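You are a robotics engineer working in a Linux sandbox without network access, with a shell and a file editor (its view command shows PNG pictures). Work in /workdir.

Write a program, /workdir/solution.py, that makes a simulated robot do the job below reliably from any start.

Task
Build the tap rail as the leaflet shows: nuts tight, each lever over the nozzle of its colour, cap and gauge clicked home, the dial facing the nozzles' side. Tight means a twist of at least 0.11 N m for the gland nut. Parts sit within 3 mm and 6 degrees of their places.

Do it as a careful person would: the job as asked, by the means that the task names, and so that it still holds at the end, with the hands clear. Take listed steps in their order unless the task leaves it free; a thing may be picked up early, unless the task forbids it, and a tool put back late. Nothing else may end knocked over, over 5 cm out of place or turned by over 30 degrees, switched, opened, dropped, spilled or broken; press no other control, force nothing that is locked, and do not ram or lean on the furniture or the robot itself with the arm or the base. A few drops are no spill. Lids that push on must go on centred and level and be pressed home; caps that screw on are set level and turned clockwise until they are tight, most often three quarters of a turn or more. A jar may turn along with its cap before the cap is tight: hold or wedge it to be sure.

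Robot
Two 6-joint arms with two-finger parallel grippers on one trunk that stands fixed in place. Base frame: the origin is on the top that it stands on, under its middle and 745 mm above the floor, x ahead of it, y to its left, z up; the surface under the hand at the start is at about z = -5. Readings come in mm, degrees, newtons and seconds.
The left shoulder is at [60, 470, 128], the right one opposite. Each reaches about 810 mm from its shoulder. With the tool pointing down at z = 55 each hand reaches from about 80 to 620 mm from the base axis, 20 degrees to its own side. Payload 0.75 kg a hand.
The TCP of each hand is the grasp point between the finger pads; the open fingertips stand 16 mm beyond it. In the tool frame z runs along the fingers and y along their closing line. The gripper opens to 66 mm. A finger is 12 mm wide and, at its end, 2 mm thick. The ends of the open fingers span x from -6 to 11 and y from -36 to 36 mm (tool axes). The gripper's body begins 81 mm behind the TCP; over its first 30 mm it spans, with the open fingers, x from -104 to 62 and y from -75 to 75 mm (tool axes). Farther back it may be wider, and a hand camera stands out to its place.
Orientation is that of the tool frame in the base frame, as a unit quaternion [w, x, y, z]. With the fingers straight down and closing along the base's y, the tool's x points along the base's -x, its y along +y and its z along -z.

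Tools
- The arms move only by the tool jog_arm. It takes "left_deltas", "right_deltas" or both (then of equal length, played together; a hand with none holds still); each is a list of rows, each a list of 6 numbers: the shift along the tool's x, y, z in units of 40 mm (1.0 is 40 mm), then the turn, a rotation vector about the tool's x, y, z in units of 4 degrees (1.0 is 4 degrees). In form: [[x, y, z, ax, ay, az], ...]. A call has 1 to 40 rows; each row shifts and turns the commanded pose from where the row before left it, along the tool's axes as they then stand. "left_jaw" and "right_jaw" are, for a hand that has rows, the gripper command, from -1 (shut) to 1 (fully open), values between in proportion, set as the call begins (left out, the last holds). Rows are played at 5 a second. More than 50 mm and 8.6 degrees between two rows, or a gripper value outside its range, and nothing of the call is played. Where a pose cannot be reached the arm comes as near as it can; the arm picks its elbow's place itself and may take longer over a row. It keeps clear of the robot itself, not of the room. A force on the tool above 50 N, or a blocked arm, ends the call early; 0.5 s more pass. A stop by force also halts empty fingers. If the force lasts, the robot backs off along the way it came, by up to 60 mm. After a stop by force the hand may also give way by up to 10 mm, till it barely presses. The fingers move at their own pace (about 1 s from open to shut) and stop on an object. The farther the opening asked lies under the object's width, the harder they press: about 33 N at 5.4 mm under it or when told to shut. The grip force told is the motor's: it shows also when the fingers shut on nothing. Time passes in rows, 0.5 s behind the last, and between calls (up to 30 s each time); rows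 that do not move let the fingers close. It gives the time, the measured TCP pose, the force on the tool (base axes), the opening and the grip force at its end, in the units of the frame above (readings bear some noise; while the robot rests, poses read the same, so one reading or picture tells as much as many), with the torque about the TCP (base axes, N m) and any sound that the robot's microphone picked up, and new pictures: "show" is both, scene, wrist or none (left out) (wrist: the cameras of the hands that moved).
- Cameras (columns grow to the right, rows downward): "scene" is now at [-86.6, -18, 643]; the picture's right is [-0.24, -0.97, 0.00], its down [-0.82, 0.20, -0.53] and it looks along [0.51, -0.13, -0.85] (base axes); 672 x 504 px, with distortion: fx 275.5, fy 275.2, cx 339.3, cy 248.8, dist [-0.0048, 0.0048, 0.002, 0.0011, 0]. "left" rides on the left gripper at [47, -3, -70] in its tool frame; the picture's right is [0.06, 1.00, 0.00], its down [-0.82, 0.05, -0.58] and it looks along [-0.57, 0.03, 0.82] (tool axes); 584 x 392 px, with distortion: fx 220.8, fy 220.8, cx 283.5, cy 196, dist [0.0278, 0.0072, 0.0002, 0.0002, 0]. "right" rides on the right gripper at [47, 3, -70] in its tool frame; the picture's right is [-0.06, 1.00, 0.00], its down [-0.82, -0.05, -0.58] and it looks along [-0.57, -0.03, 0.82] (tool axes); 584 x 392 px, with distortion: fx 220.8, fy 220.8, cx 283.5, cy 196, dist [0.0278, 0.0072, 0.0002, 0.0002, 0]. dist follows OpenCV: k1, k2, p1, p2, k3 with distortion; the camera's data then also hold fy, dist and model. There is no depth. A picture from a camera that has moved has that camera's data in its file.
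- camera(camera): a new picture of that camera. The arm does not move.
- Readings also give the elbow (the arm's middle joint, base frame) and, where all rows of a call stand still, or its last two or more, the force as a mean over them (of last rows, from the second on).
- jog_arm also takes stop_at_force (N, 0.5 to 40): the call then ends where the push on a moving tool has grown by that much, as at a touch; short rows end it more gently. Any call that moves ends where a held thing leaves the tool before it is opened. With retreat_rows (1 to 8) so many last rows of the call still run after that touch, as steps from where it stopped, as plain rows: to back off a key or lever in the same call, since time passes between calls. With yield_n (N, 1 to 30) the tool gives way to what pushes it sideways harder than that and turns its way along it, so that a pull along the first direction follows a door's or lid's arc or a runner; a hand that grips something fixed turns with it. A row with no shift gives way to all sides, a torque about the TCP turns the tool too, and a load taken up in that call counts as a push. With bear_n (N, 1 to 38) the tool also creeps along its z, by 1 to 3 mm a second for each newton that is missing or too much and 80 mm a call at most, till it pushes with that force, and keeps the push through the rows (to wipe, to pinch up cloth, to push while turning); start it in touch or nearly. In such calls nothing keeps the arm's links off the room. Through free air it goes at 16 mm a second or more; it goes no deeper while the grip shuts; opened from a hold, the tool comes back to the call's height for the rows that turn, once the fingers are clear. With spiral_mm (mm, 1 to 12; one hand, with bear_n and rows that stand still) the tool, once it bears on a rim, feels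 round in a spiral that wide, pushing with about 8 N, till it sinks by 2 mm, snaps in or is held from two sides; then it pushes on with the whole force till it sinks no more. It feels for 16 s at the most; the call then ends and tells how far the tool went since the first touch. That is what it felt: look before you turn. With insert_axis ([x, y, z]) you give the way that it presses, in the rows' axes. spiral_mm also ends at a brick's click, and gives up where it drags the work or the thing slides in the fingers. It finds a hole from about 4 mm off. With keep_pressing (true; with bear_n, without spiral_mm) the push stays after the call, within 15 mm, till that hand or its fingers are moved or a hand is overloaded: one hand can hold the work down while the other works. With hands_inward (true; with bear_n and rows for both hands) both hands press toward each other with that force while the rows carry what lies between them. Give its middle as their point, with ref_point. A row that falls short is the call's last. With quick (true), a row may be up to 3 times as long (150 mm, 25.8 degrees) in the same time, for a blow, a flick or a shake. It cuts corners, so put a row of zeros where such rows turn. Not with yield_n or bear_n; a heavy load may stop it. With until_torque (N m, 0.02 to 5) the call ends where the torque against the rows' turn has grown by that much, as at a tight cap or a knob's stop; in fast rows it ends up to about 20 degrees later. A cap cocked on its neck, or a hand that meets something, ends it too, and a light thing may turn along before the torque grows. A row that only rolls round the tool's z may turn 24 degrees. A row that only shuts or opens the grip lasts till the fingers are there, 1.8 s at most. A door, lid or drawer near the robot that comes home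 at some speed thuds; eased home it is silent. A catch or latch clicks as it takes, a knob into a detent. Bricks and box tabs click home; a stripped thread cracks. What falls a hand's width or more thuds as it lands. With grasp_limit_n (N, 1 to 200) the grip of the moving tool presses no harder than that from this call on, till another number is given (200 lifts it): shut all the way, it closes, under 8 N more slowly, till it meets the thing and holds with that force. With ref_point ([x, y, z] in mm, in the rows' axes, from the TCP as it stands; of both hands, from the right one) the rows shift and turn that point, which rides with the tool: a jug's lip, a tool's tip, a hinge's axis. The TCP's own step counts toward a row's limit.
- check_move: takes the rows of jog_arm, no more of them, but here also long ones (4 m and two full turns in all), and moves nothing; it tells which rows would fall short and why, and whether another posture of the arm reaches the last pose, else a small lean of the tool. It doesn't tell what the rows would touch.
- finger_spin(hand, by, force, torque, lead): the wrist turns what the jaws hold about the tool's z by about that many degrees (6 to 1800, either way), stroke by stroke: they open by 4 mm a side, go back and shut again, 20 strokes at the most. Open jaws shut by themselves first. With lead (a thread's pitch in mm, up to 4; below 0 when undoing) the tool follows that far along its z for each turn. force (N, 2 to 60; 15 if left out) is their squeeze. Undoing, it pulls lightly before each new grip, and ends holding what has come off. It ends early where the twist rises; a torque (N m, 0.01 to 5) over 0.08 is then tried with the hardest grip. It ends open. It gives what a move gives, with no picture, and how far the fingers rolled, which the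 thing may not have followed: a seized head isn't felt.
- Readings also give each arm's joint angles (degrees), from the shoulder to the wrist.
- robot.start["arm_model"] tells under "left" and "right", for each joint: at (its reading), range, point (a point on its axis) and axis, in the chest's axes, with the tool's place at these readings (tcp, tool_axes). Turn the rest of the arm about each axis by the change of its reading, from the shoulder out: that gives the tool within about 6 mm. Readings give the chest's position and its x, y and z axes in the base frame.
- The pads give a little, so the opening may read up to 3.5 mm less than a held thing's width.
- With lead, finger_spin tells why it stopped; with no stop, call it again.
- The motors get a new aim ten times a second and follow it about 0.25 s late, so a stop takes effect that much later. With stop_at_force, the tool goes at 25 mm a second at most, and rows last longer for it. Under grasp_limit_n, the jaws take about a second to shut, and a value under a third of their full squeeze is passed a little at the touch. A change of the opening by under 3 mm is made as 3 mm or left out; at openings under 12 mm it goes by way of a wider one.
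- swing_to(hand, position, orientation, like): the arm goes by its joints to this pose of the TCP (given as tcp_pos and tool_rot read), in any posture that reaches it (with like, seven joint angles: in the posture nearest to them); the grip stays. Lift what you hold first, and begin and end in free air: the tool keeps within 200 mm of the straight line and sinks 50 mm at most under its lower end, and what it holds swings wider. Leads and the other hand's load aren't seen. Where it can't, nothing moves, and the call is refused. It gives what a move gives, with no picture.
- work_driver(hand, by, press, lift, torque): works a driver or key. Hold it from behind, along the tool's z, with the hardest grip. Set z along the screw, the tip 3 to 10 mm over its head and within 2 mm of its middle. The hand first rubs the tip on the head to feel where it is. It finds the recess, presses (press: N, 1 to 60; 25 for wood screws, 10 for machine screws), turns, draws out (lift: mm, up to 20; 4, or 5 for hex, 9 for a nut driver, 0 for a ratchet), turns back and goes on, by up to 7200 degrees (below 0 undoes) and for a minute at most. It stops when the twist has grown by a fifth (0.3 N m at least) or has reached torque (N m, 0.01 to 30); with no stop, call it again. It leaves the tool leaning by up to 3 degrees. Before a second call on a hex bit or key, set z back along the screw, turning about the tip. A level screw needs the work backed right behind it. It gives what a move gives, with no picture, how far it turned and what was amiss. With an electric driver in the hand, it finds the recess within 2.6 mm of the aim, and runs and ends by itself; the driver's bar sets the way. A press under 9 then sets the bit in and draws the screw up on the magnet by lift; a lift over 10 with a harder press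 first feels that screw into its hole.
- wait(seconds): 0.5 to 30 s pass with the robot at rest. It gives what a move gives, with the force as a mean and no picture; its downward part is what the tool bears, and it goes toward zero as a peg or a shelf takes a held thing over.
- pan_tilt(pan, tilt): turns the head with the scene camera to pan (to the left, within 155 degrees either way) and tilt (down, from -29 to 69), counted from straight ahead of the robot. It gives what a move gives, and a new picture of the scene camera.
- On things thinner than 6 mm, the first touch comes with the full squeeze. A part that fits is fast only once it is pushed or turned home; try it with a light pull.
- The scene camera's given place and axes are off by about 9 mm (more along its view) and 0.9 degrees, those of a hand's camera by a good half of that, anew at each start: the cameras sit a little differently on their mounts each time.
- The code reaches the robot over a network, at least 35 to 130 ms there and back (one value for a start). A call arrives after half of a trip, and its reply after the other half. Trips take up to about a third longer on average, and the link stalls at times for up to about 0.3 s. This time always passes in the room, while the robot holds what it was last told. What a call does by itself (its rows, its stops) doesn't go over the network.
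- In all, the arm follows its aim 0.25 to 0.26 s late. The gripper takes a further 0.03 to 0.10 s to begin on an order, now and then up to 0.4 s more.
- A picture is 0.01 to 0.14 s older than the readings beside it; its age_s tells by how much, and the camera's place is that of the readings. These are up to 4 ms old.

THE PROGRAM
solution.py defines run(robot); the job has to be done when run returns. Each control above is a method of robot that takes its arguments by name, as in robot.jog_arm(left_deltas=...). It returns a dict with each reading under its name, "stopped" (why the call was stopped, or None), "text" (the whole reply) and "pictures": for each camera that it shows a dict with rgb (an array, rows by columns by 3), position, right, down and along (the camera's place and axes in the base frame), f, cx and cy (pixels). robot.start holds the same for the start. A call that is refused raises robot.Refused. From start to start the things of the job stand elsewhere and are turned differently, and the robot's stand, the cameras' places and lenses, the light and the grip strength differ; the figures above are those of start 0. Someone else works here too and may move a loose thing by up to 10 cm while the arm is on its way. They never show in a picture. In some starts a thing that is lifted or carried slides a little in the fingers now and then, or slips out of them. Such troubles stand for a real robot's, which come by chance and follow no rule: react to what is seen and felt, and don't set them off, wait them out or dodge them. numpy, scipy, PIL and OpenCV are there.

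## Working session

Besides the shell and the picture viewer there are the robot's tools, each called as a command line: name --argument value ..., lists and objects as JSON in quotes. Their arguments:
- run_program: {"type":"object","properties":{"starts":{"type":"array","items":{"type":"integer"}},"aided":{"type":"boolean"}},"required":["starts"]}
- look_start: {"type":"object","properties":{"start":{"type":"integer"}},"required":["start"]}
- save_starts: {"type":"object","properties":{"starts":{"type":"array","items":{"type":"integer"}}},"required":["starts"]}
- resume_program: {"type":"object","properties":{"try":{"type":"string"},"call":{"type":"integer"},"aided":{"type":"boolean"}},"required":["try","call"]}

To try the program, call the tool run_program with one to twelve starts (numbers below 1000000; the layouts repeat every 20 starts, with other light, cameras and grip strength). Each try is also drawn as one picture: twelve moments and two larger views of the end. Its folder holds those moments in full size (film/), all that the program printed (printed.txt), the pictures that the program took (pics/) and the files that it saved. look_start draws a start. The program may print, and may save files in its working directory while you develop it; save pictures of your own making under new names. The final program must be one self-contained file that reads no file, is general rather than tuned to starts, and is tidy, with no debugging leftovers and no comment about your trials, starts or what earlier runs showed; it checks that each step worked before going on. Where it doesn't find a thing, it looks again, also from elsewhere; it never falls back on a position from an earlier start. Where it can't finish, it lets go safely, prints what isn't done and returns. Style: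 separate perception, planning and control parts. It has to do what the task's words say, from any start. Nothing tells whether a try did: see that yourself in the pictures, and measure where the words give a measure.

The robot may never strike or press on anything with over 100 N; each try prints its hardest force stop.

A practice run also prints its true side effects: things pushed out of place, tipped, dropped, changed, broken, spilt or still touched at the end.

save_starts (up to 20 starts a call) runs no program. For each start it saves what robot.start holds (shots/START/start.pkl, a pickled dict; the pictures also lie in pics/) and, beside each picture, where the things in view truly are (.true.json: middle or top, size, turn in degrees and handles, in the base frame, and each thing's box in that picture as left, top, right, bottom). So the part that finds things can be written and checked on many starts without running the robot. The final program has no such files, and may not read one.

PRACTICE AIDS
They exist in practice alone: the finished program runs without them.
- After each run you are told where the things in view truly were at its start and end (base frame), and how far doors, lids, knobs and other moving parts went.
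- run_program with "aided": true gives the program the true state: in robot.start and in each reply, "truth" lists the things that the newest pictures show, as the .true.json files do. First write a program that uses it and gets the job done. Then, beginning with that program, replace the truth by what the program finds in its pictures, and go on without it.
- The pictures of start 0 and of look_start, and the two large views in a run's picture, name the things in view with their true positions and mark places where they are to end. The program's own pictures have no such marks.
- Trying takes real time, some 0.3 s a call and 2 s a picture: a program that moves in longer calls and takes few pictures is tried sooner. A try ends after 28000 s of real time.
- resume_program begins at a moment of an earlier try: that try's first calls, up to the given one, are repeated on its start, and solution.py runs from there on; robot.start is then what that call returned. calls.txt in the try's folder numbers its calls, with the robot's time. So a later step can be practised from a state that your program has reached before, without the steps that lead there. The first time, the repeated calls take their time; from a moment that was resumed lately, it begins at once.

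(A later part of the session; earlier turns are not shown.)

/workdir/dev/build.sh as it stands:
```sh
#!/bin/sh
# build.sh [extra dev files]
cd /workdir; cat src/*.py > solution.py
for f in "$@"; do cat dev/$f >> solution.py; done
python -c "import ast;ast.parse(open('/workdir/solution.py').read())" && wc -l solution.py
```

run_program --starts '[200,201,202,203,204,205,206,207,208,209]'

```text
start 200: the program ran to its end; ended at 1075 s after 564 calls; force stops 0; side effects: none; picture: runs/039_start200/film.png
truly, at the start (base frame, mm): tap rail middle [255.0, -63.0, 22.0], turned 158.0 degrees; taper plug middle [369.0, 226.0, 32.0], turned 14.0 degrees; red tap lever middle [239.0, -352.0, 12.0], turned 134.0 degrees; taper plug middle [187.0, 124.0, 32.0], turned -41.0 degrees; yellow tap lever middle [336.0, -438.0, 11.0], turned 45.0 degrees; taper plug middle [358.0, 332.0, 22.0], turned -125.0 degrees; blue tap lever middle [303.0, -324.0, 12.0], turned -6.0 degrees; gland nut middle [357.0, 129.0, 12.0], turned 130.0 degrees; gland nut middle [246.0, 317.0, 12.0], turned -12.0 degrees; gland nut middle [265.0, 168.0, 12.0], turned -83.0 degrees; blanking cap middle [198.0, 295.0, 15.0], turned 74.0 degrees; pressure gauge middle [282.0, -255.0, 16.0], turned 65.0 degrees; tap rail parts board middle [260.0, 221.0, 8.0], turned -89.0 degrees; tap rail leaflet middle [528.0, -64.0, 127.0], turned -87.0 degrees; tap rail parts board middle [275.0, -347.0, 7.0], turned -75.0 degrees
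truly, at the end (base frame, mm): tap rail middle [255.0, -64.0, 22.0], turned 158.0 degrees; taper plug middle [254.0, -65.0, 51.0], turned -21.0 degrees; red tap lever middle [323.0, -72.0, 73.0], turned 158.0 degrees; taper plug middle [316.0, -88.0, 51.0], turned -22.0 degrees; yellow tap lever middle [261.0, -48.0, 73.0], turned 159.0 degrees; taper plug middle [193.0, -40.0, 51.0], turned 159.0 degrees; blue tap lever middle [199.0, -23.0, 73.0], turned 159.0 degrees; gland nut middle [316.0, -89.0, 48.0], turned -28.0 degrees; gland nut middle [255.0, -64.0, 48.0], turned -35.0 degrees; gland nut middle [193.0, -40.0, 48.0], turned -121.0 degrees; blanking cap middle [366.0, -109.0, 38.0], turned 68.0 degrees; pressure gauge middle [143.0, -20.0, 62.0], turned 158.0 degrees; tap rail parts board middle [274.0, -348.0, 7.0], turned -75.0 degrees; tap rail parts board middle [260.0, 221.0, 8.0], turned -89.0 degrees
The tap rail is built.

start 201: the program ran to its end; ended at 1143 s after 622 calls; force stops 0; side effects: none; picture: runs/039_start201/film.png
truly, at the start (base frame, mm): tap rail middle [272.0, -47.0, 27.0], turned -19.0 degrees; taper plug middle [352.0, 256.0, 37.0], turned 84.0 degrees; red tap lever middle [466.0, -436.0, 17.0], turned -90.0 degrees; taper plug middle [409.0, 171.0, 37.0], turned -136.0 degrees; yellow tap lever middle [228.0, -249.0, 9.0], turned -85.0 degrees; taper plug middle [366.0, 177.0, 37.0], turned -51.0 degrees; blue tap lever middle [393.0, -270.0, 17.0], turned -59.0 degrees; gland nut middle [272.0, 319.0, 14.0], turned 13.0 degrees; gland nut middle [390.0, 318.0, 17.0], turned 46.0 degrees; gland nut middle [248.0, 117.0, 17.0], turned 10.0 degrees; blanking cap middle [153.0, 225.0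, 10.0], turned 27.0 degrees; pressure gauge middle [326.0, -438.0, 21.0], turned 129.0 degrees; tap rail parts board middle [311.0, 215.0, 13.0], turned -87.0 degrees; tap rail parts board middle [363.0, -351.0, 12.0], turned -90.0 degrees; tap rail leaflet middle [585.0, -80.0, 132.0], turned -86.0 degrees
truly, at the end (base frame, mm): tap rail middle [272.0, -48.0, 27.0], turned -19.0 degrees; taper plug middle [334.0, -69.0, 56.0], turned -20.0 degrees; red tap lever middle [203.0, -43.0, 78.0], turned -19.0 degrees; taper plug middle [210.0, -26.0, 56.0], turned 161.0 degrees; yellow tap lever middle [266.0, -65.0, 78.0], turned -19.0 degrees; taper plug middle [272.0, -48.0, 56.0], turned -19.0 degrees; blue tap lever middle [328.0, -87.0, 78.0], turned -19.0 degrees; gland nut middle [334.0, -70.0, 53.0], turned -90.0 degrees; gland nut middle [272.0, -48.0, 53.0], turned 17.0 degrees; gland nut middle [210.0, -26.0, 53.0], turned 0.0 degrees; blanking cap middle [159.0, -8.0, 43.0], turned 22.0 degrees; pressure gauge middle [385.0, -88.0, 67.0], turned -19.0 degrees; tap rail parts board middle [363.0, -352.0, 12.0], turned -90.0 degrees; tap rail parts board middle [311.0, 215.0, 13.0], turned -87.0 degrees
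The tap rail is built.

start 202: the program ran to its end; ended at 1285 s after 656 calls; force stops 0; side effects: none; picture: runs/039_start202/film.png
truly, at the start (base frame, mm): tap rail middle [259.0, 62.0, 20.0], turned -159.0 degrees; taper plug middle [288.0, 366.0, 30.0], turned 28.0 degrees; red tap lever middle [260.0, -111.0, 10.0], turned -86.0 degrees; taper plug middle [404.0, 308.0, 30.0], turned 142.0 degrees; yellow tap lever middle [306.0, -293.0, 10.0], turned -116.0 degrees; taper plug middle [208.0, 298.0, 30.0], turned -5.0 degrees; blue tap lever middle [349.0, -214.0, 7.0], turned 99.0 degrees; gland nut middle [328.0, 458.0, 6.0], turned 176.0 degrees; gland nut middle [258.0, 465.0, 7.0], turned 155.0 degrees; gland nut middle [285.0, 313.0, 10.0], turned -32.0 degrees; blanking cap middle [240.0, 387.0, 13.0], turned 75.0 degrees; pressure gauge middle [271.0, -179.0, 14.0], turned 150.0 degrees; tap rail leaflet middle [528.0, 38.0, 125.0], turned -97.0 degrees; tap rail parts board middle [228.0, -204.0, 5.0], turned -97.0 degrees; tap rail parts board middle [300.0, 351.0, 6.0], turned -97.0 degrees
truly, at the end (base frame, mm): tap rail middle [259.0, 62.0, 20.0], turned -159.0 degrees; taper plug middle [320.0, 85.0, 49.0], turned 21.0 degrees; red tap lever middle [313.0, 102.0, 71.0], turned -159.0 degrees; taper plug middle [197.0, 38.0, 49.0], turned 20.0 degrees; yellow tap lever middle [252.0, 78.0, 71.0], turned -159.0 degrees; taper plug middle [259.0, 62.0, 49.0], turned 21.0 degrees; blue tap lever middle [191.0, 56.0, 71.0], turned -160.0 degrees; gland nut middle [320.0, 86.0, 46.0], turned 92.0 degrees; gland nut middle [259.0, 62.0, 46.0], turned 62.0 degrees; gland nut middle [197.0, 38.0, 46.0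], turned -65.0 degrees; blanking cap middle [371.0, 105.0, 36.0], turned 50.0 degrees; pressure gauge middle [147.0, 19.0, 60.0], turned -158.0 degrees; tap rail parts board middle [300.0, 351.0, 6.0], turned -97.0 degrees; tap rail parts board middle [228.0, -204.0, 5.0], turned -97.0 degrees
The tap rail is built.

start 203: the program ran to its end; ended at 1347 s after 709 calls; force stops 0; side effects: none; picture: runs/039_start203/film.png
truly, at the start (base frame, mm): tap rail middle [343.0, 81.0, 26.0], turned -40.0 degrees; taper plug middle [316.0, 515.0, 9.0], turned 24.0 degrees; red tap lever middle [483.0, -246.0, 16.0], turned -157.0 degrees; taper plug middle [359.0, 323.0, 37.0], turned -61.0 degrees; yellow tap lever middle [487.0, -141.0, 13.0], turned -125.0 degrees; taper plug middle [414.0, 368.0, 27.0], turned 164.0 degrees; blue tap lever middle [429.0, -258.0, 16.0], turned 163.0 degrees; gland nut middle [331.0, 387.0, 16.0], turned -33.0 degrees; gland nut middle [228.0, 416.0, 16.0], turned 121.0 degrees; gland nut middle [239.0, 252.0, 16.0], turned -109.0 degrees; blanking cap middle [162.0, 350.0, 10.0], turned -92.0 degrees; pressure gauge middle [231.0, -130.0, 15.0], turned 164.0 degrees; tap rail parts board middle [373.0, -199.0, 12.0], turned -82.0 degrees; tap rail parts board middle [294.0, 356.0, 12.0], turned -82.0 degrees; tap rail leaflet middle [607.0, 70.0, 132.0], turned -80.0 degrees
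truly, at the end (base frame, mm): tap rail middle [343.0, 81.0, 26.0], turned -41.0 degrees; red tap lever middle [281.0, 110.0, 78.0], turned -40.0 degrees; yellow tap lever middle [331.0, 67.0, 78.0], turned -40.0 degrees; blue tap lever middle [381.0, 25.0, 78.0], turned -40.0 degrees; gland nut middle [393.0, 38.0, 52.0], turned -86.0 degrees; gland nut middle [293.0, 124.0, 52.0], turned 89.0 degrees; gland nut middle [343.0, 81.0, 52.0], turned -114.0 degrees; blanking cap middle [252.0, 159.0, 42.0], turned 50.0 degrees; pressure gauge middle [434.0, 3.0, 66.0], turned -41.0 degrees; tap rail parts board middle [294.0, 356.0, 12.0], turned -82.0 degrees; tap rail parts board middle [372.0, -199.0, 12.0], turned -82.0 degrees
plug of the red tap: stopped in row 6 (left hand): the held thing left the tool; the commanded pose is now the measured one
plug of the red tap: the taper plug slipped out of the fingers
yellow lever over its nozzle: the yellow lever lies otherwise than it seemed
blanking cap, clicked home: a pose is out of the left arm's reach
blanking cap, clicked home: a pose is out of the left arm's reach
blanking cap, clicked home: a pose is out of the left arm's reach
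blanking cap, clicked home: a pose is out of the left arm's reach
The tap rail is built.

start 204: the program ran to its end; ended at 1619 s after 868 calls; force stops 0; side effects: none; picture: runs/039_start204/film.png
truly, at the start (base frame, mm): tap rail middle [286.0, 79.0, 19.0], turned 32.0 degrees; taper plug middle [363.0, 402.0, 29.0], turned -54.0 degrees; red tap lever middle [205.0, -347.0, 1.0], turned -15.0 degrees; taper plug middle [322.0, 313.0, 29.0], turned -120.0 degrees; yellow tap lever middle [189.0, -204.0, 9.0], turned 70.0 degrees; taper plug middle [142.0, 307.0, 2.0], turned -100.0 degrees; blue tap lever middle [307.0, -168.0, 9.0], turned -60.0 degrees; gland nut middle [299.0, 425.0, 6.0], turned -37.0 degrees; gland nut middle [406.0, 230.0, 5.0], turned 23.0 degrees; gland nut middle [237.0, 270.0, 9.0], turned 126.0 degrees; blanking cap middle [227.0, 417.0, 12.0], turned 135.0 degrees; pressure gauge middle [321.0, -336.0, 13.0], turned -155.0 degrees; tap rail leaflet middle [534.0, 5.0, 125.0], turned -97.0 degrees; tap rail parts board middle [297.0, 318.0, 5.0], turned -97.0 degrees; tap rail parts board middle [236.0, -232.0, 4.0], turned -102.0 degrees
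truly, at the end (base frame, mm): tap rail middle [285.0, 81.0, 19.0], turned 32.0 degrees; taper plug middle [285.0, 81.0, 48.0], turned -148.0 degrees; red tap lever middle [240.0, 31.0, 70.0], turned 33.0 degrees; taper plug middle [230.0, 46.0, 48.0], turned -147.0 degrees; yellow tap lever middle [295.0, 66.0, 70.0], turned 32.0 degrees; taper plug middle [341.0, 117.0, 48.0], turned -148.0 degrees; blue tap lever middle [351.0, 101.0, 70.0], turned 32.0 degrees; gland nut middle [285.0, 81.0, 45.0], turned -121.0 degrees; gland nut middle [229.0, 46.0, 45.0], turned -14.0 degrees; gland nut middle [341.0, 116.0, 45.0], turned 113.0 degrees; blanking cap middle [184.0, 17.0, 35.0], turned 87.0 degrees; pressure gauge middle [387.0, 145.0, 59.0], turned 32.0 degrees; tap rail parts board middle [297.0, 318.0, 5.0], turned -97.0 degrees; tap rail parts board middle [236.0, -232.0, 4.0], turned -102.0 degrees
The tap rail is built.

start 205: the program ran to its end; ended at 1262 s after 677 calls; force stops 0; side effects: none; picture: runs/039_start205/film.png
truly, at the start (base frame, mm): tap rail middle [306.0, 104.0, 24.0], turned 13.0 degrees; taper plug middle [450.0, 373.0, 34.0], turned 78.0 degrees; red tap lever middle [372.0, -136.0, 14.0], turned -32.0 degrees; taper plug middle [432.0, 324.0, 34.0], turned 170.0 degrees; yellow tap lever middle [234.0, -207.0, 14.0], turned -44.0 degrees; taper plug middle [465.0, 268.0, 34.0], turned 164.0 degrees; blue tap lever middle [332.0, -306.0, 14.0], turned -139.0 degrees; gland nut middle [514.0, 394.0, 11.0], turned -135.0 degrees; gland nut middle [361.0, 423.0, 14.0], turned 98.0 degrees; gland nut middle [379.0, 232.0, 4.0], turned -141.0 degrees; blanking cap middle [283.0, 392.0, 17.0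], turned 102.0 degrees; pressure gauge middle [218.0, -305.0, 15.0], turned 31.0 degrees; tap rail parts board middle [248.0, -198.0, 9.0], turned -102.0 degrees; tap rail leaflet middle [575.0, 8.0, 129.0], turned -103.0 degrees; tap rail parts board middle [387.0, 364.0, 10.0], turned -104.0 degrees
truly, at the end (base frame, mm): tap rail middle [305.0, 104.0, 24.0], turned 14.0 degrees; red tap lever middle [246.0, 72.0, 76.0], turned 15.0 degrees; taper plug middle [370.0, 120.0, 53.0], turned -168.0 degrees; yellow tap lever middle [310.0, 87.0, 75.0], turned 14.0 degrees; taper plug middle [306.0, 105.0, 53.0], turned -166.0 degrees; blue tap lever middle [373.0, 102.0, 75.0], turned 12.0 degrees; gland nut middle [305.0, 104.0, 50.0], turned -180.0 degrees; gland nut middle [241.0, 89.0, 50.0], turned 53.0 degrees; gland nut middle [370.0, 120.0, 50.0], turned -171.0 degrees; blanking cap middle [189.0, 76.0, 40.0], turned 50.0 degrees; pressure gauge middle [422.0, 132.0, 64.0], turned 13.0 degrees; tap rail parts board middle [387.0, 364.0, 10.0], turned -104.0 degrees; tap rail parts board middle [248.0, -198.0, 9.0], turned -102.0 degrees
The tap rail is built.

start 206: the program ran to its end; ended at 1226 s after 640 calls; force stops 0; side effects: none; picture: runs/039_start206/film.png
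truly, at the start (base frame, mm): tap rail middle [282.0, -24.0, 18.0], turned -33.0 degrees; taper plug middle [491.0, 217.0, 12.0], turned -65.0 degrees; red tap lever middle [403.0, -392.0, 8.0], turned -129.0 degrees; taper plug middle [296.0, 257.0, 29.0], turned 141.0 degrees; yellow tap lever middle [253.0, -396.0, 8.0], turned -109.0 degrees; taper plug middle [244.0, 168.0, 29.0], turned 62.0 degrees; blue tap lever middle [264.0, -294.0, 8.0], turned -170.0 degrees; gland nut middle [345.0, 364.0, 6.0], turned -120.0 degrees; gland nut middle [417.0, 145.0, 5.0], turned -131.0 degrees; gland nut middle [354.0, 130.0, -2.0], turned -64.0 degrees; blanking cap middle [264.0, 332.0, 12.0], turned 164.0 degrees; pressure gauge middle [338.0, -220.0, 12.0], turned -57.0 degrees; tap rail parts board middle [353.0, 258.0, 4.0], turned -93.0 degrees; tap rail parts board middle [319.0, -301.0, 4.0], turned -93.0 degrees; tap rail leaflet middle [601.0, 9.0, 124.0], turned -89.0 degrees
truly, at the end (base frame, mm): tap rail middle [282.0, -24.0, 18.0], turned -33.0 degrees; taper plug middle [337.0, -60.0, 48.0], turned -33.0 degrees; red tap lever middle [217.0, -3.0, 70.0], turned -34.0 degrees; taper plug middle [227.0, 13.0, 48.0], turned 146.0 degrees; yellow tap lever middle [272.0, -39.0, 70.0], turned -33.0 degrees; taper plug middle [282.0, -24.0, 48.0], turned 147.0 degrees; blue tap lever middle [327.0, -75.0, 70.0], turned -33.0 degrees; gland nut middle [337.0, -60.0, 44.0], turned 116.0 degrees; gland nut middle [282.0, -24.0, 44.0], turned -132.0 degrees; gland nut middle [227.0, 12.0, 44.0], turned -85.0 degrees; blanking cap middle [182.0, 42.0, 35.0], turned 119.0 degrees; pressure gauge middle [382.0, -90.0, 58.0], turned -33.0 degrees; tap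 rail parts board middle [319.0, -301.0, 4.0], turned -94.0 degrees; tap rail parts board middle [353.0, 258.0, 4.0], turned -93.0 degrees
nut of the blue tap, tight: stopped in row 6 (left hand): the held thing left the tool; the commanded pose is now the measured one
nut of the blue tap, tight: the gland nut slipped out of the fingers
The tap rail is built.

start 207: the program ran to its end; ended at 1921 s after 849 calls; force stops 0; side effects: none; picture: runs/039_start207/film.png
truly, at the start (base frame, mm): tap rail middle [329.0, -65.0, 23.0], turned -97.0 degrees; taper plug middle [413.0, 177.0, 33.0], turned -180.0 degrees; red tap lever middle [365.0, -416.0, 13.0], turned 156.0 degrees; taper plug middle [481.0, 224.0, 5.0], turned -84.0 degrees; yellow tap lever middle [437.0, -411.0, 10.0], turned 40.0 degrees; taper plug middle [401.0, 218.0, 33.0], turned -54.0 degrees; blue tap lever middle [406.0, -272.0, 13.0], turned -66.0 degrees; gland nut middle [291.0, 295.0, 13.0], turned -13.0 degrees; gland nut middle [212.0, 212.0, 9.0], turned -104.0 degrees; gland nut middle [303.0, 167.0, 13.0], turned -33.0 degrees; blanking cap middle [238.0, 319.0, 16.0], turned -93.0 degrees; pressure gauge middle [235.0, -279.0, 17.0], turned 2.0 degrees; tap rail parts board middle [331.0, 220.0, 9.0], turned -91.0 degrees; tap rail parts board middle [319.0, -340.0, 8.0], turned -91.0 degrees; tap rail leaflet middle [578.0, -55.0, 128.0], turned -85.0 degrees
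truly, at the end (base frame, mm): tap rail middle [329.0, -65.0, 23.0], turned -97.0 degrees; taper plug middle [329.0, -65.0, 52.0], turned 83.0 degrees; red tap lever middle [319.0, 2.0, 74.0], turned -97.0 degrees; taper plug middle [321.0, -131.0, 52.0], turned -98.0 degrees; yellow tap lever middle [311.0, -63.0, 74.0], turned -97.0 degrees; taper plug middle [337.0, 0.0, 52.0], turned -97.0 degrees; blue tap lever middle [303.0, -129.0, 74.0], turned -98.0 degrees; gland nut middle [337.0, 0.0, 49.0], turned -38.0 degrees; gland nut middle [329.0, -65.0, 49.0], turned -26.0 degrees; gland nut middle [321.0, -131.0, 49.0], turned -45.0 degrees; blanking cap middle [344.0, 54.0, 39.0], turned -111.0 degrees; pressure gauge middle [314.0, -185.0, 63.0], turned -98.0 degrees; tap rail parts board middle [319.0, -340.0, 8.0], turned -91.0 degrees; tap rail parts board middle [331.0, 220.0, 9.0], turned -91.0 degrees
blue lever over its nozzle: the blue lever is no longer where it was
pressure gauge, clicked home: the pressure gauge lies otherwise than it seemed
pressure gauge, clicked home: the pressure gauge is not in its seat
pressure gauge, clicked home: no pressure gauge is to be found
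The tap rail is built.

start 208: the program ran to its end; ended at 1134 s after 573 calls; force stops 0; side effects: none; picture: runs/039_start208/film.png
truly, at the start (base frame, mm): tap rail middle [308.0, 48.0, 26.0], turned 173.0 degrees; taper plug middle [439.0, 381.0, 37.0], turned -130.0 degrees; red tap lever middle [420.0, -122.0, 15.0], turned -159.0 degrees; taper plug middle [486.0, 308.0, 9.0], turned -76.0 degrees; yellow tap lever middle [316.0, -226.0, 16.0], turned 160.0 degrees; taper plug middle [282.0, 322.0, 37.0], turned -168.0 degrees; blue tap lever middle [440.0, -296.0, 16.0], turned 2.0 degrees; gland nut middle [342.0, 437.0, 13.0], turned -69.0 degrees; gland nut middle [314.0, 377.0, 16.0], turned 102.0 degrees; gland nut middle [346.0, 234.0, 16.0], turned 26.0 degrees; blanking cap middle [196.0, 374.0, 10.0], turned 59.0 degrees; pressure gauge middle [479.0, -190.0, 20.0], turned -128.0 degrees; tap rail parts board middle [334.0, 326.0, 12.0], turned -85.0 degrees; tap rail parts board middle [380.0, -232.0, 12.0], turned -85.0 degrees; tap rail leaflet middle [630.0, 31.0, 132.0], turned -85.0 degrees
truly, at the end (base frame, mm): tap rail middle [307.0, 49.0, 26.0], turned 173.0 degrees; red tap lever middle [375.0, 58.0, 78.0], turned 173.0 degrees; taper plug middle [242.0, 57.0, 56.0], turned -7.0 degrees; yellow tap lever middle [309.0, 67.0, 78.0], turned 173.0 degrees; blue tap lever middle [243.0, 75.0, 78.0], turned 173.0 degrees; gland nut middle [242.0, 57.0, 52.0], turned -166.0 degrees; gland nut middle [307.0, 49.0, 52.0], turned 60.0 degrees; gland nut middle [373.0, 40.0, 52.0], turned 12.0 degrees; blanking cap middle [426.0, 34.0, 43.0], turned 47.0 degrees; pressure gauge middle [188.0, 63.0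, 66.0], turned 173.0 degrees; tap rail parts board middle [334.0, 326.0, 12.0], turned -85.0 degrees; tap rail parts board middle [380.0, -232.0, 12.0], turned -85.0 degrees
blanking cap, clicked home: stopped in row 8 (left hand): the held thing left the tool; the commanded pose is now the measured one
blanking cap, clicked home: the blanking cap slipped out of the fingers
The tap rail is built.

start 209: the program ran to its end; ended at 1230 s after 655 calls; force stops 0; side effects: none; picture: runs/039_start209/film.png
truly, at the start (base frame, mm): tap rail middle [284.0, 15.0, 17.0], turned -31.0 degrees; taper plug middle [292.0, 485.0, 0.0], turned 12.0 degrees; red tap lever middle [405.0, -332.0, 5.0], turned 23.0 degrees; taper plug middle [331.0, 350.0, 28.0], turned -83.0 degrees; yellow tap lever middle [483.0, -252.0, 7.0], turned 40.0 degrees; taper plug middle [285.0, 386.0, 28.0], turned -143.0 degrees; blue tap lever middle [348.0, -242.0, 7.0], turned -131.0 degrees; gland nut middle [244.0, 257.0, 7.0], turned -89.0 degrees; gland nut middle [284.0, 330.0, 7.0], turned -167.0 degrees; gland nut middle [325.0, 176.0, -3.0], turned -81.0 degrees; blanking cap middle [162.0, 354.0, 0.0], turned -131.0 degrees; pressure gauge middle [415.0, -156.0, 11.0], turned 75.0 degrees; tap rail parts board middle [310.0, 319.0, 3.0], turned -83.0 degrees; tap rail parts board middle [370.0, -226.0, 3.0], turned -86.0 degrees; tap rail leaflet middle [615.0, -5.0, 123.0], turned -82.0 degrees
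truly, at the end (base frame, mm): tap rail middle [284.0, 15.0, 17.0], turned -31.0 degrees; taper plug middle [340.0, -19.0, 47.0], turned -31.0 degrees; red tap lever middle [218.0, 33.0, 69.0], turned -31.0 degrees; taper plug middle [284.0, 15.0, 47.0], turned 150.0 degrees; yellow tap lever middle [275.0, -1.0, 69.0], turned -30.0 degrees; taper plug middle [228.0, 49.0, 47.0], turned 149.0 degrees; blue tap lever middle [331.0, -35.0, 69.0], turned -31.0 degrees; gland nut middle [227.0, 49.0, 43.0], turned -103.0 degrees; gland nut middle [340.0, -19.0, 43.0], turned 166.0 degrees; gland nut middle [284.0, 15.0, 43.0], turned -114.0 degrees; blanking cap middle [181.0, 77.0, 33.0], turned -161.0 degrees; pressure gauge middle [386.0, -47.0, 57.0], turned -31.0 degrees; tap rail parts board middle [310.0, 319.0, 3.0], turned -83.0 degrees; tap rail parts board middle [370.0, -226.0, 3.0], turned -86.0 degrees
red lever over its nozzle: the red lever lies otherwise than it seemed
red lever over its nozzle: the red lever can't go in as it is held
The tap rail is built.
```

```bash
cd /workdir && ls runs/039_start207 runs/039_start207/film; head -c 700 runs/039_start207/calls.txt; echo; for d in runs/039_start*; do echo $d $(grep -ci "snap\|click" $d/calls.txt) $(grep -ci "thud\|crack" $d/calls.txt); done
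```

```text
runs/039_start207:
calls.txt
film
film.png
pics
printed.txt
solution.py

runs/039_start207/film:
00_0s.png
01_45s.png
02_101s.png
03_171s.png
04_319s.png
05_446s.png
06_681s.png
07_890s.png
08_1098s.png
09_1361s.png
10_1599s.png
11_1921s.png
1 0.8 s swing_to
2 3.3 s jog_arm
3 4.1 s swing_to
4 6.5 s jog_arm
5 7.6 s pan_tilt
6 11.0 s jog_arm
7 12.6 s jog_arm
8 13.3 s swing_to
9 16.5 s jog_arm
10 19.5 s jog_arm
11 23.8 s jog_arm
12 26.5 s jog_arm
13 29.6 s jog_arm
14 32.7 s jog_arm
15 35.6 s jog_arm
16 36.5 s swing_to
17 39.5 s jog_arm
18 42.4 s jog_arm
19 45.0 s jog_arm
20 48.6 s jog_arm
21 50.5 s jog_arm
22 54.1 s jog_arm
23 56.5 s jog_arm
24 60.1 s jog_arm
25 68.4 s swing_to
26 70.8 s jog_arm
27 81.4 s jog_arm
28 91.1 s jog_arm
29 101.0 s jog_arm
30 102.9 s jog_arm
31 106.1 s jog_arm
32 106.9 s swing_to
33 112.1 s jog_arm
34 115.0 s jog_arm
35 119.4 s jog_arm
36 122.1 s jog_arm
37 125.0 s jog_arm
38 128.2 s jog_arm
39 129.2 s sw
runs/039_start200 0 0
runs/039_start201 0 0
runs/039_start202 0 0
runs/039_start203 0 0
runs/039_start204 0 0
runs/039_start205 0 0
runs/039_start206 0 0
runs/039_start207 0 0
runs/039_start208 0 0
runs/039_start209 0 0
```

View /workdir/runs/039_start207/film.png

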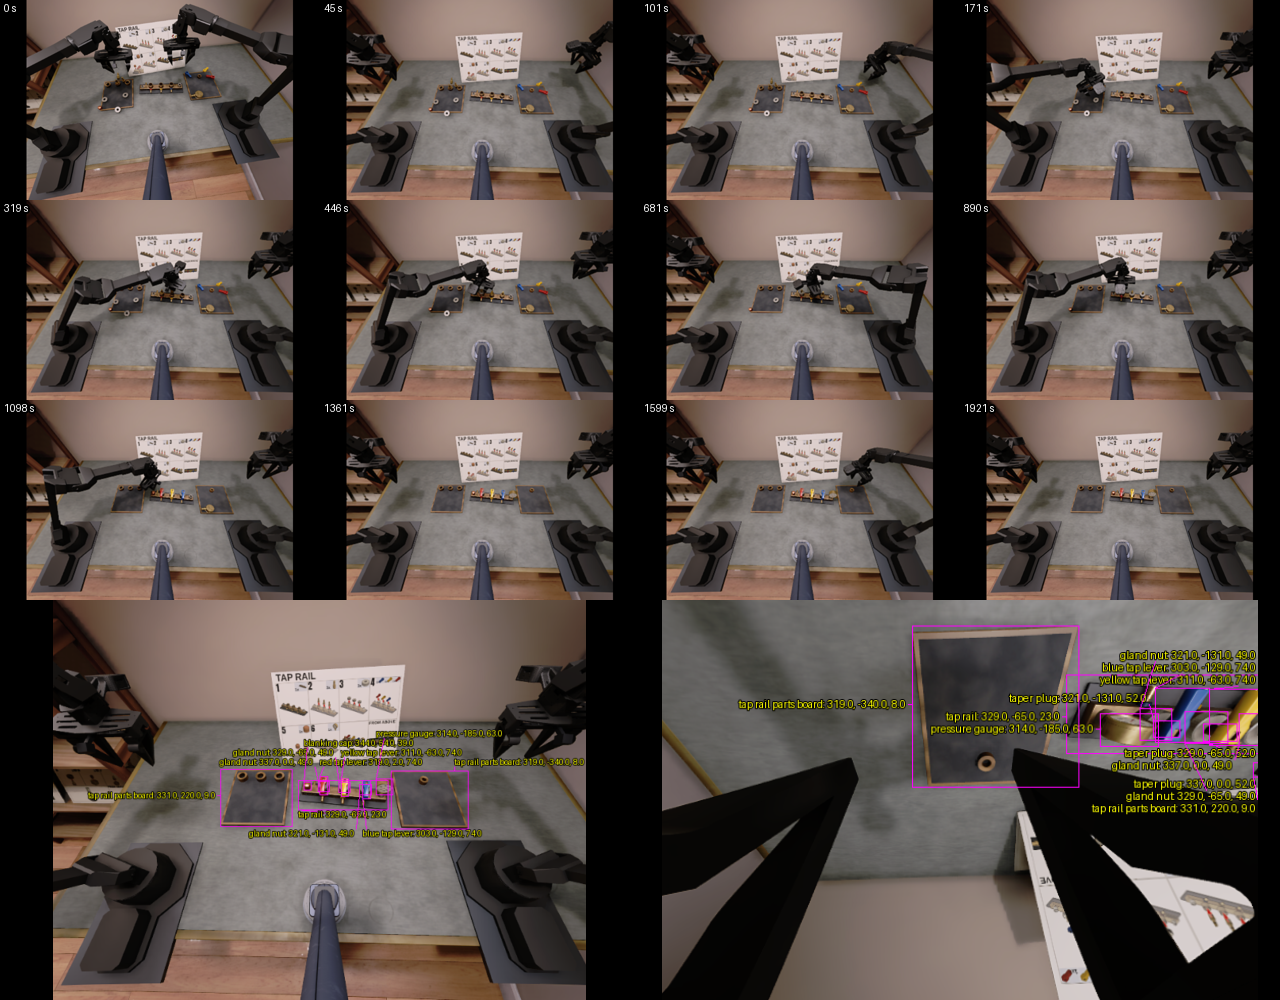

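```bash
cd /workdir && sh dev/build.sh dbg.py
```

```text
2831 solution.py
```

run_program --starts '[203,207,209,211,212,213]' --aided true

```text
start 203: the program ran to its end; ended at 1358 s after 711 calls; force stops 0; side effects: none; picture: runs/040_start203/film.png
truly, at the start (base frame, mm): tap rail middle [343.0, 81.0, 26.0], turned -40.0 degrees; taper plug middle [316.0, 515.0, 9.0], turned 24.0 degrees; red tap lever middle [483.0, -246.0, 16.0], turned -157.0 degrees; taper plug middle [359.0, 323.0, 37.0], turned -61.0 degrees; yellow tap lever middle [487.0, -141.0, 13.0], turned -125.0 degrees; taper plug middle [414.0, 368.0, 27.0], turned 164.0 degrees; blue tap lever middle [429.0, -258.0, 16.0], turned 163.0 degrees; gland nut middle [331.0, 387.0, 16.0], turned -33.0 degrees; gland nut middle [228.0, 416.0, 16.0], turned 121.0 degrees; gland nut middle [239.0, 252.0, 16.0], turned -109.0 degrees; blanking cap middle [162.0, 350.0, 10.0], turned -92.0 degrees; pressure gauge middle [231.0, -130.0, 15.0], turned 164.0 degrees; tap rail parts board middle [373.0, -199.0, 12.0], turned -82.0 degrees; tap rail parts board middle [294.0, 356.0, 12.0], turned -82.0 degrees; tap rail leaflet middle [607.0, 70.0, 132.0], turned -80.0 degrees
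truly, at the end (base frame, mm): tap rail middle [343.0, 81.0, 26.0], turned -40.0 degrees; red tap lever middle [281.0, 110.0, 78.0], turned -40.0 degrees; yellow tap lever middle [331.0, 67.0, 78.0], turned -40.0 degrees; blue tap lever middle [382.0, 25.0, 78.0], turned -40.0 degrees; gland nut middle [393.0, 38.0, 52.0], turned -62.0 degrees; gland nut middle [343.0, 81.0, 52.0], turned 86.0 degrees; gland nut middle [293.0, 124.0, 52.0], turned -117.0 degrees; blanking cap middle [252.0, 159.0, 42.0], turned 49.0 degrees; pressure gauge middle [434.0, 3.0, 66.0], turned -41.0 degrees; tap rail parts board middle [294.0, 356.0, 12.0], turned -82.0 degrees; tap rail parts board middle [373.0, -199.0, 12.0], turned -82.0 degrees
The tap rail is built.

start 207: the program ran to its end; ended at 1217 s after 622 calls; force stops 0; side effects: none; picture: runs/040_start207/film.png
truly, at the start (base frame, mm): tap rail middle [329.0, -65.0, 23.0], turned -97.0 degrees; taper plug middle [413.0, 177.0, 33.0], turned -180.0 degrees; red tap lever middle [365.0, -416.0, 13.0], turned 156.0 degrees; taper plug middle [481.0, 224.0, 5.0], turned -84.0 degrees; yellow tap lever middle [437.0, -411.0, 10.0], turned 40.0 degrees; taper plug middle [401.0, 218.0, 33.0], turned -54.0 degrees; blue tap lever middle [406.0, -272.0, 13.0], turned -66.0 degrees; gland nut middle [291.0, 295.0, 13.0], turned -13.0 degrees; gland nut middle [212.0, 212.0, 9.0], turned -104.0 degrees; gland nut middle [303.0, 167.0, 13.0], turned -33.0 degrees; blanking cap middle [238.0, 319.0, 16.0], turned -93.0 degrees; pressure gauge middle [235.0, -279.0, 17.0], turned 2.0 degrees; tap rail parts board middle [331.0, 220.0, 9.0], turned -91.0 degrees; tap rail parts board middle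 [319.0, -340.0, 8.0], turned -91.0 degrees; tap rail leaflet middle [578.0, -55.0, 128.0], turned -85.0 degrees
truly, at the end (base frame, mm): tap rail middle [329.0, -65.0, 23.0], turned -97.0 degrees; taper plug middle [329.0, -66.0, 52.0], turned 82.0 degrees; red tap lever middle [319.0, 3.0, 74.0], turned -97.0 degrees; taper plug middle [321.0, -131.0, 52.0], turned -97.0 degrees; yellow tap lever middle [311.0, -63.0, 74.0], turned -98.0 degrees; taper plug middle [337.0, 0.0, 52.0], turned -97.0 degrees; blue tap lever middle [303.0, -128.0, 74.0], turned -97.0 degrees; gland nut middle [337.0, 0.0, 49.0], turned -46.0 degrees; gland nut middle [329.0, -65.0, 49.0], turned -43.0 degrees; gland nut middle [321.0, -131.0, 49.0], turned -164.0 degrees; blanking cap middle [344.0, 54.0, 39.0], turned -111.0 degrees; pressure gauge middle [314.0, -185.0, 63.0], turned -98.0 degrees; tap rail parts board middle [319.0, -340.0, 8.0], turned -91.0 degrees; tap rail parts board middle [331.0, 220.0, 9.0], turned -91.0 degrees
The tap rail is built.

start 209: the program ran to its end; ended at 1137 s after 622 calls; force stops 0; side effects: none; picture: runs/040_start209/film.png
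truly, at the start (base frame, mm): tap rail middle [284.0, 15.0, 17.0], turned -31.0 degrees; taper plug middle [292.0, 485.0, 0.0], turned 12.0 degrees; red tap lever middle [405.0, -332.0, 5.0], turned 23.0 degrees; taper plug middle [331.0, 350.0, 28.0], turned -83.0 degrees; yellow tap lever middle [483.0, -252.0, 7.0], turned 40.0 degrees; taper plug middle [285.0, 386.0, 28.0], turned -143.0 degrees; blue tap lever middle [348.0, -242.0, 7.0], turned -131.0 degrees; gland nut middle [244.0, 257.0, 7.0], turned -89.0 degrees; gland nut middle [284.0, 330.0, 7.0], turned -167.0 degrees; gland nut middle [325.0, 176.0, -3.0], turned -81.0 degrees; blanking cap middle [162.0, 354.0, 0.0], turned -131.0 degrees; pressure gauge middle [415.0, -156.0, 11.0], turned 75.0 degrees; tap rail parts board middle [310.0, 319.0, 3.0], turned -83.0 degrees; tap rail parts board middle [370.0, -226.0, 3.0], turned -86.0 degrees; tap rail leaflet middle [615.0, -5.0, 123.0], turned -82.0 degrees
truly, at the end (base frame, mm): tap rail middle [284.0, 15.0, 17.0], turned -31.0 degrees; taper plug middle [341.0, -19.0, 47.0], turned -31.0 degrees; red tap lever middle [218.0, 34.0, 69.0], turned -31.0 degrees; taper plug middle [284.0, 16.0, 47.0], turned 148.0 degrees; yellow tap lever middle [275.0, 0.0, 69.0], turned -32.0 degrees; taper plug middle [227.0, 49.0, 47.0], turned 150.0 degrees; blue tap lever middle [331.0, -34.0, 69.0], turned -31.0 degrees; gland nut middle [227.0, 49.0, 43.0], turned -103.0 degrees; gland nut middle [340.0, -19.0, 43.0], turned 165.0 degrees; gland nut middle [284.0, 15.0, 43.0], turned -96.0 degrees; blanking cap middle [181.0, 77.0, 33.0], turned 175.0 degrees; pressure gauge middle [387.0, -47.0, 57.0], turned -31.0 degrees; tap rail parts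 board middle [310.0, 319.0, 3.0], turned -83.0 degrees; tap rail parts board middle [370.0, -226.0, 3.0], turned -86.0 degrees
The tap rail is built.

start 211: the program ran to its end; ended at 1162 s after 625 calls; force stops 0; side effects: none; picture: runs/040_start211/film.png
truly, at the start (base frame, mm): tap rail middle [271.0, -27.0, 27.0], turned 129.0 degrees; taper plug middle [359.0, 335.0, 37.0], turned 12.0 degrees; red tap lever middle [136.0, -205.0, 13.0], turned -166.0 degrees; taper plug middle [391.0, 282.0, 37.0], turned -111.0 degrees; yellow tap lever middle [326.0, -252.0, 17.0], turned -55.0 degrees; taper plug middle [295.0, 341.0, 37.0], turned 161.0 degrees; blue tap lever middle [331.0, -361.0, 17.0], turned -113.0 degrees; gland nut middle [366.0, 154.0, 17.0], turned 127.0 degrees; gland nut middle [309.0, 263.0, 17.0], turned 46.0 degrees; gland nut middle [285.0, 198.0, 17.0], turned -135.0 degrees; blanking cap middle [259.0, 370.0, 20.0], turned -21.0 degrees; pressure gauge middle [259.0, -373.0, 21.0], turned -26.0 degrees; tap rail parts board middle [330.0, 262.0, 13.0], turned -101.0 degrees; tap rail leaflet middle [536.0, -132.0, 132.0], turned -98.0 degrees; tap rail parts board middle [238.0, -295.0, 12.0], turned -104.0 degrees
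truly, at the end (base frame, mm): tap rail middle [269.0, -23.0, 27.0], turned 130.0 degrees; taper plug middle [269.0, -23.0, 56.0], turned -51.0 degrees; red tap lever middle [325.0, -63.0, 78.0], turned 130.0 degrees; taper plug middle [227.0, 27.0, 56.0], turned 129.0 degrees; yellow tap lever middle [283.0, -12.0, 78.0], turned 129.0 degrees; taper plug middle [311.0, -75.0, 56.0], turned 130.0 degrees; blue tap lever middle [241.0, 39.0, 79.0], turned 129.0 degrees; gland nut middle [311.0, -74.0, 53.0], turned 14.0 degrees; gland nut middle [227.0, 27.0, 53.0], turned 12.0 degrees; gland nut middle [269.0, -23.0, 53.0], turned -171.0 degrees; blanking cap middle [346.0, -116.0, 43.0], turned -81.0 degrees; pressure gauge middle [193.0, 69.0, 67.0], turned 129.0 degrees; tap rail parts board middle [236.0, -295.0, 12.0], turned -104.0 degrees; tap rail parts board middle [330.0, 262.0, 13.0], turned -101.0 degrees; tap rail leaflet middle [536.0, -132.0, 132.0], turned -98.0 degrees
The tap rail is built.

start 212: the program ran to its end; ended at 1207 s after 621 calls; force stops 0; side effects: none; picture: runs/040_start212/film.png
truly, at the start (base frame, mm): tap rail middle [291.0, -72.0, 24.0], turned 40.0 degrees; taper plug middle [396.0, 91.0, 35.0], turned 89.0 degrees; red tap lever middle [322.0, -290.0, 14.0], turned -175.0 degrees; taper plug middle [241.0, 226.0, 35.0], turned -96.0 degrees; yellow tap lever middle [253.0, -314.0, 14.0], turned -15.0 degrees; taper plug middle [397.0, 147.0, 35.0], turned 173.0 degrees; blue tap lever middle [394.0, -292.0, 12.0], turned 91.0 degrees; gland nut middle [323.0, 226.0, 14.0], turned -16.0 degrees; gland nut middle [208.0, 166.0, 14.0], turned -48.0 degrees; gland nut middle [274.0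, 115.0, 14.0], turned 29.0 degrees; blanking cap middle [156.0, 189.0, 8.0], turned 92.0 degrees; pressure gauge middle [226.0, -390.0, 18.0], turned -46.0 degrees; tap rail parts board middle [291.0, 180.0, 10.0], turned -89.0 degrees; tap rail leaflet middle [553.0, -77.0, 130.0], turned -91.0 degrees; tap rail parts board middle [289.0, -393.0, 10.0], turned -81.0 degrees
truly, at the end (base frame, mm): tap rail middle [290.0, -72.0, 24.0], turned 40.0 degrees; taper plug middle [239.0, -114.0, 54.0], turned 39.0 degrees; red tap lever middle [251.0, -128.0, 76.0], turned 39.0 degrees; taper plug middle [290.0, -72.0, 54.0], turned -140.0 degrees; yellow tap lever middle [302.0, -86.0, 76.0], turned 40.0 degrees; taper plug middle [341.0, -29.0, 54.0], turned -140.0 degrees; blue tap lever middle [353.0, -43.0, 76.0], turned 40.0 degrees; gland nut middle [290.0, -72.0, 51.0], turned -36.0 degrees; gland nut middle [239.0, -114.0, 51.0], turned -70.0 degrees; gland nut middle [341.0, -30.0, 51.0], turned 18.0 degrees; blanking cap middle [198.0, -148.0, 41.0], turned 87.0 degrees; pressure gauge middle [383.0, 5.0, 65.0], turned 40.0 degrees; tap rail parts board middle [289.0, -393.0, 10.0], turned -81.0 degrees; tap rail parts board middle [292.0, 180.0, 10.0], turned -89.0 degrees
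The tap rail is built.

start 213: the program ran to its end; ended at 1129 s after 548 calls; force stops 0; side effects: none; picture: runs/040_start213/film.png
truly, at the start (base frame, mm): tap rail middle [250.0, -24.0, 20.0], turned -121.0 degrees; taper plug middle [218.0, 401.0, 2.0], turned 10.0 degrees; red tap lever middle [448.0, -221.0, 10.0], turned -97.0 degrees; taper plug middle [311.0, 304.0, 30.0], turned 154.0 degrees; yellow tap lever middle [351.0, -216.0, 10.0], turned -142.0 degrees; taper plug middle [216.0, 238.0, 30.0], turned -15.0 degrees; blue tap lever middle [397.0, -344.0, 10.0], turned -130.0 degrees; gland nut middle [194.0, 302.0, 10.0], turned 179.0 degrees; gland nut middle [363.0, 197.0, 7.0], turned 103.0 degrees; gland nut middle [189.0, 140.0, 10.0], turned -104.0 degrees; blanking cap middle [90.0, 252.0, 3.0], turned 43.0 degrees; pressure gauge middle [464.0, -320.0, 14.0], turned -137.0 degrees; tap rail parts board middle [367.0, -283.0, 5.0], turned -81.0 degrees; tap rail parts board middle [230.0, 246.0, 6.0], turned -77.0 degrees; tap rail leaflet middle [556.0, 23.0, 125.0], turned -74.0 degrees
truly, at the end (base frame, mm): tap rail middle [250.0, -23.0, 20.0], turned -121.0 degrees; taper plug middle [216.0, -80.0, 49.0], turned -120.0 degrees; red tap lever middle [269.0, 43.0, 71.0], turned -122.0 degrees; taper plug middle [285.0, 33.0, 49.0], turned 58.0 degrees; yellow tap lever middle [235.0, -14.0, 71.0], turned -121.0 degrees; taper plug middle [250.0, -23.0, 49.0], turned 59.0 degrees; blue tap lever middle [200.0, -71.0, 71.0], turned -120.0 degrees; gland nut middle [250.0, -23.0, 46.0], turned 164.0 degrees; gland nut middle [216.0, -80.0, 46.0], turned 57.0 degrees; gland nut middle [284.0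, 33.0, 46.0], turned -89.0 degrees; blanking cap middle [312.0, 79.0, 36.0], turned 56.0 degrees; pressure gauge middle [188.0, -126.0, 60.0], turned -120.0 degrees; tap rail parts board middle [230.0, 246.0, 6.0], turned -77.0 degrees; tap rail parts board middle [367.0, -284.0, 5.0], turned -81.0 degrees
The tap rail is built.
```

```bash
cd /workdir/dev && ./SB 40 14; grep -n "out of reach" ../runs/040_start203/log.txt | cut -c1-330 | head -4
```

```text
== 040_start203 711 total real 1487 cpu 213
136 plug of the blue tap: the taper plug didn't come between the fingers as planned
136 SETBACK grasp < align < settle < advance < do
405 red lever over its nozzle: the red lever can't go in as it is held
405 SETBACK set_in
559 blanking cap, clicked home: a pose is out of the left arm's reach
559 SETBACK follow < slide < reach < grasp < pick
565 blanking cap, clicked home: a pose is out of the left arm's reach
565 SETBACK follow < slide < reach < grasp < pick
625 pressure gauge, clicked home: the pressure gauge is no longer where it was
625 SETBACK lose < locate < reach < grasp < pick
621 CHANGED blanking cap [252.0 159.0 44.0] 49.00 0 -> [252.0 159.0 42.0] 49.00 0
== 040_start207 622 total real 1304 cpu 174
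452 yellow lever over its nozzle: the yellow lever is no longer where it was
452 SETBACK lose < locate < reach < grasp < pick
486 blue lever over its nozzle: the blue lever is no longer where it was
486 SETBACK lose < locate < reach < grasp < pick
452 CHANGED yellow tap lever [437.0 -411.0 10.0] 40.00 19 -> [474.0 -479.0 3.0] -5.00 0
== 040_start209 622 total real 1266 cpu 156
524 CHANGED blanking cap [181.0 77.0 35.0] 175.00 0 -> [181.0 77.0 33.0] 175.00 0
== 040_start211 625 total real 1299 cpu 168
110 plug of the yellow tap: the taper plug didn't come between the fingers as planned
110 SETBACK grasp < align < settle < advance < do
517 CHANGED tap rail [271.0 -27.0 27.0] 129.00 0 -> [269.0 -24.0 27.0] 130.00 0
517 CHANGED red tap lever [326.0 -65.0 78.0] 130.00 5 -> [325.0 -63.0 78.0] 131.00 5
517 CHANGED yellow tap lever [284.0 -14.0 78.0] 129.00 5 -> [283.0 -12.0 78.0] 129.00 5
== 040_start212 621 total real 1336 cpu 170
== 040_start213 548 total real 1209 cpu 169
158 nut of the red tap, tight: stopped in row 7 (left hand): the held thing left the tool; the commanded pose is now the measured one
158 SETBACK follow < slide < pick
159 nut of the red tap, tight: the gland nut slipped out of the fingers
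159 SETBACK lose < check_grip < free_hand < advance < do
408 yellow lever over its nozzle: the yellow lever is no longer where it was
408 SETBACK lose < locate < reach < grasp < pick
408 CHANGED yellow tap lever [351.0 -216.0 10.0] -142.00 0 -> [289.0 -262.0 10.0] -121.00 0
373:559   ! jog_arm left hand out of reach, approached as far as the arm can: row 4 (row 4: the arm would meet the robot's body; short by 9.0 mm and 0.0 degrees)
378:565   ! jog_arm left hand out of reach, approached as far as the arm can: row 3 (row 3: the arm would meet the robot's body; short by 4.0 mm and 0.0 degrees)
```

```bash
cd /workdir/runs/039_start207 && ls pics | wc -l; ls pics | tail -5; awk '$2>1080 && $2<1420' calls.txt | awk 'NR==1{print} END{print}'; cat ../../dev/raw.py; cat $(ls pics/*.json | tail -1) | head -c 600
```

```text
636
904_right.png
907_left.json
907_left.png
910_right.json
910_right.png
568 1081.0 s jog_arm
680 1418.8 s jog_arm
from c2 import *
# raw.py run:call,call run:call ... -> raw crops
ims=[]; SZ=int(os.environ.get("SZ",400)); C=1600//SZ
for a in sys.argv[1:]:
  r,cs=a.split(':'); cs=eval(cs+',')
  for N in notes(r,lambda n,label,part:n in cs and part is not None):
    px=N.view.project(apply(N.pose,N.shape.points)); c=(px.min(0)+px.max(0))/2; h=int((px.max(0)-px.min(0)).max()/2+8)
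    im=cv2.getRectSubPix(N.view.rgb,(2*h,2*h),tuple(np.rint(c)+.5)); im=cv2.resize(im,(SZ,SZ),interpolation=cv2.INTER_CUBIC)
    im=(255*(im/255.)**.75).astype(np.uint8); cv2.putText(im,f'{r} {N.n}',(4,14),0,.5,(255,255,255),1); ims.append(im)
while len(ims)%C: ims.append(ims[0]*0)
cv2.imwrite('/workdir/v.png',np.vstack([np.hstack(ims[i:i+C]) for i in range(0,len(ims),C)])[...,::-1])
{"position": [265.3, -231.2, 203.4], "right": [-0.5157, 0.8541, 0.0675], "down": [0.5578, 0.2749, 0.783], "along": [0.6503, 0.4415, -0.6182], "f": 220.8, "cx": 283.5, "cy": 196.0, "fy": 220.8, "dist": [0.0278, 0.0072, 0.0002, 0.0002, 0], "model": "radial", "age_s": 0.076}
```

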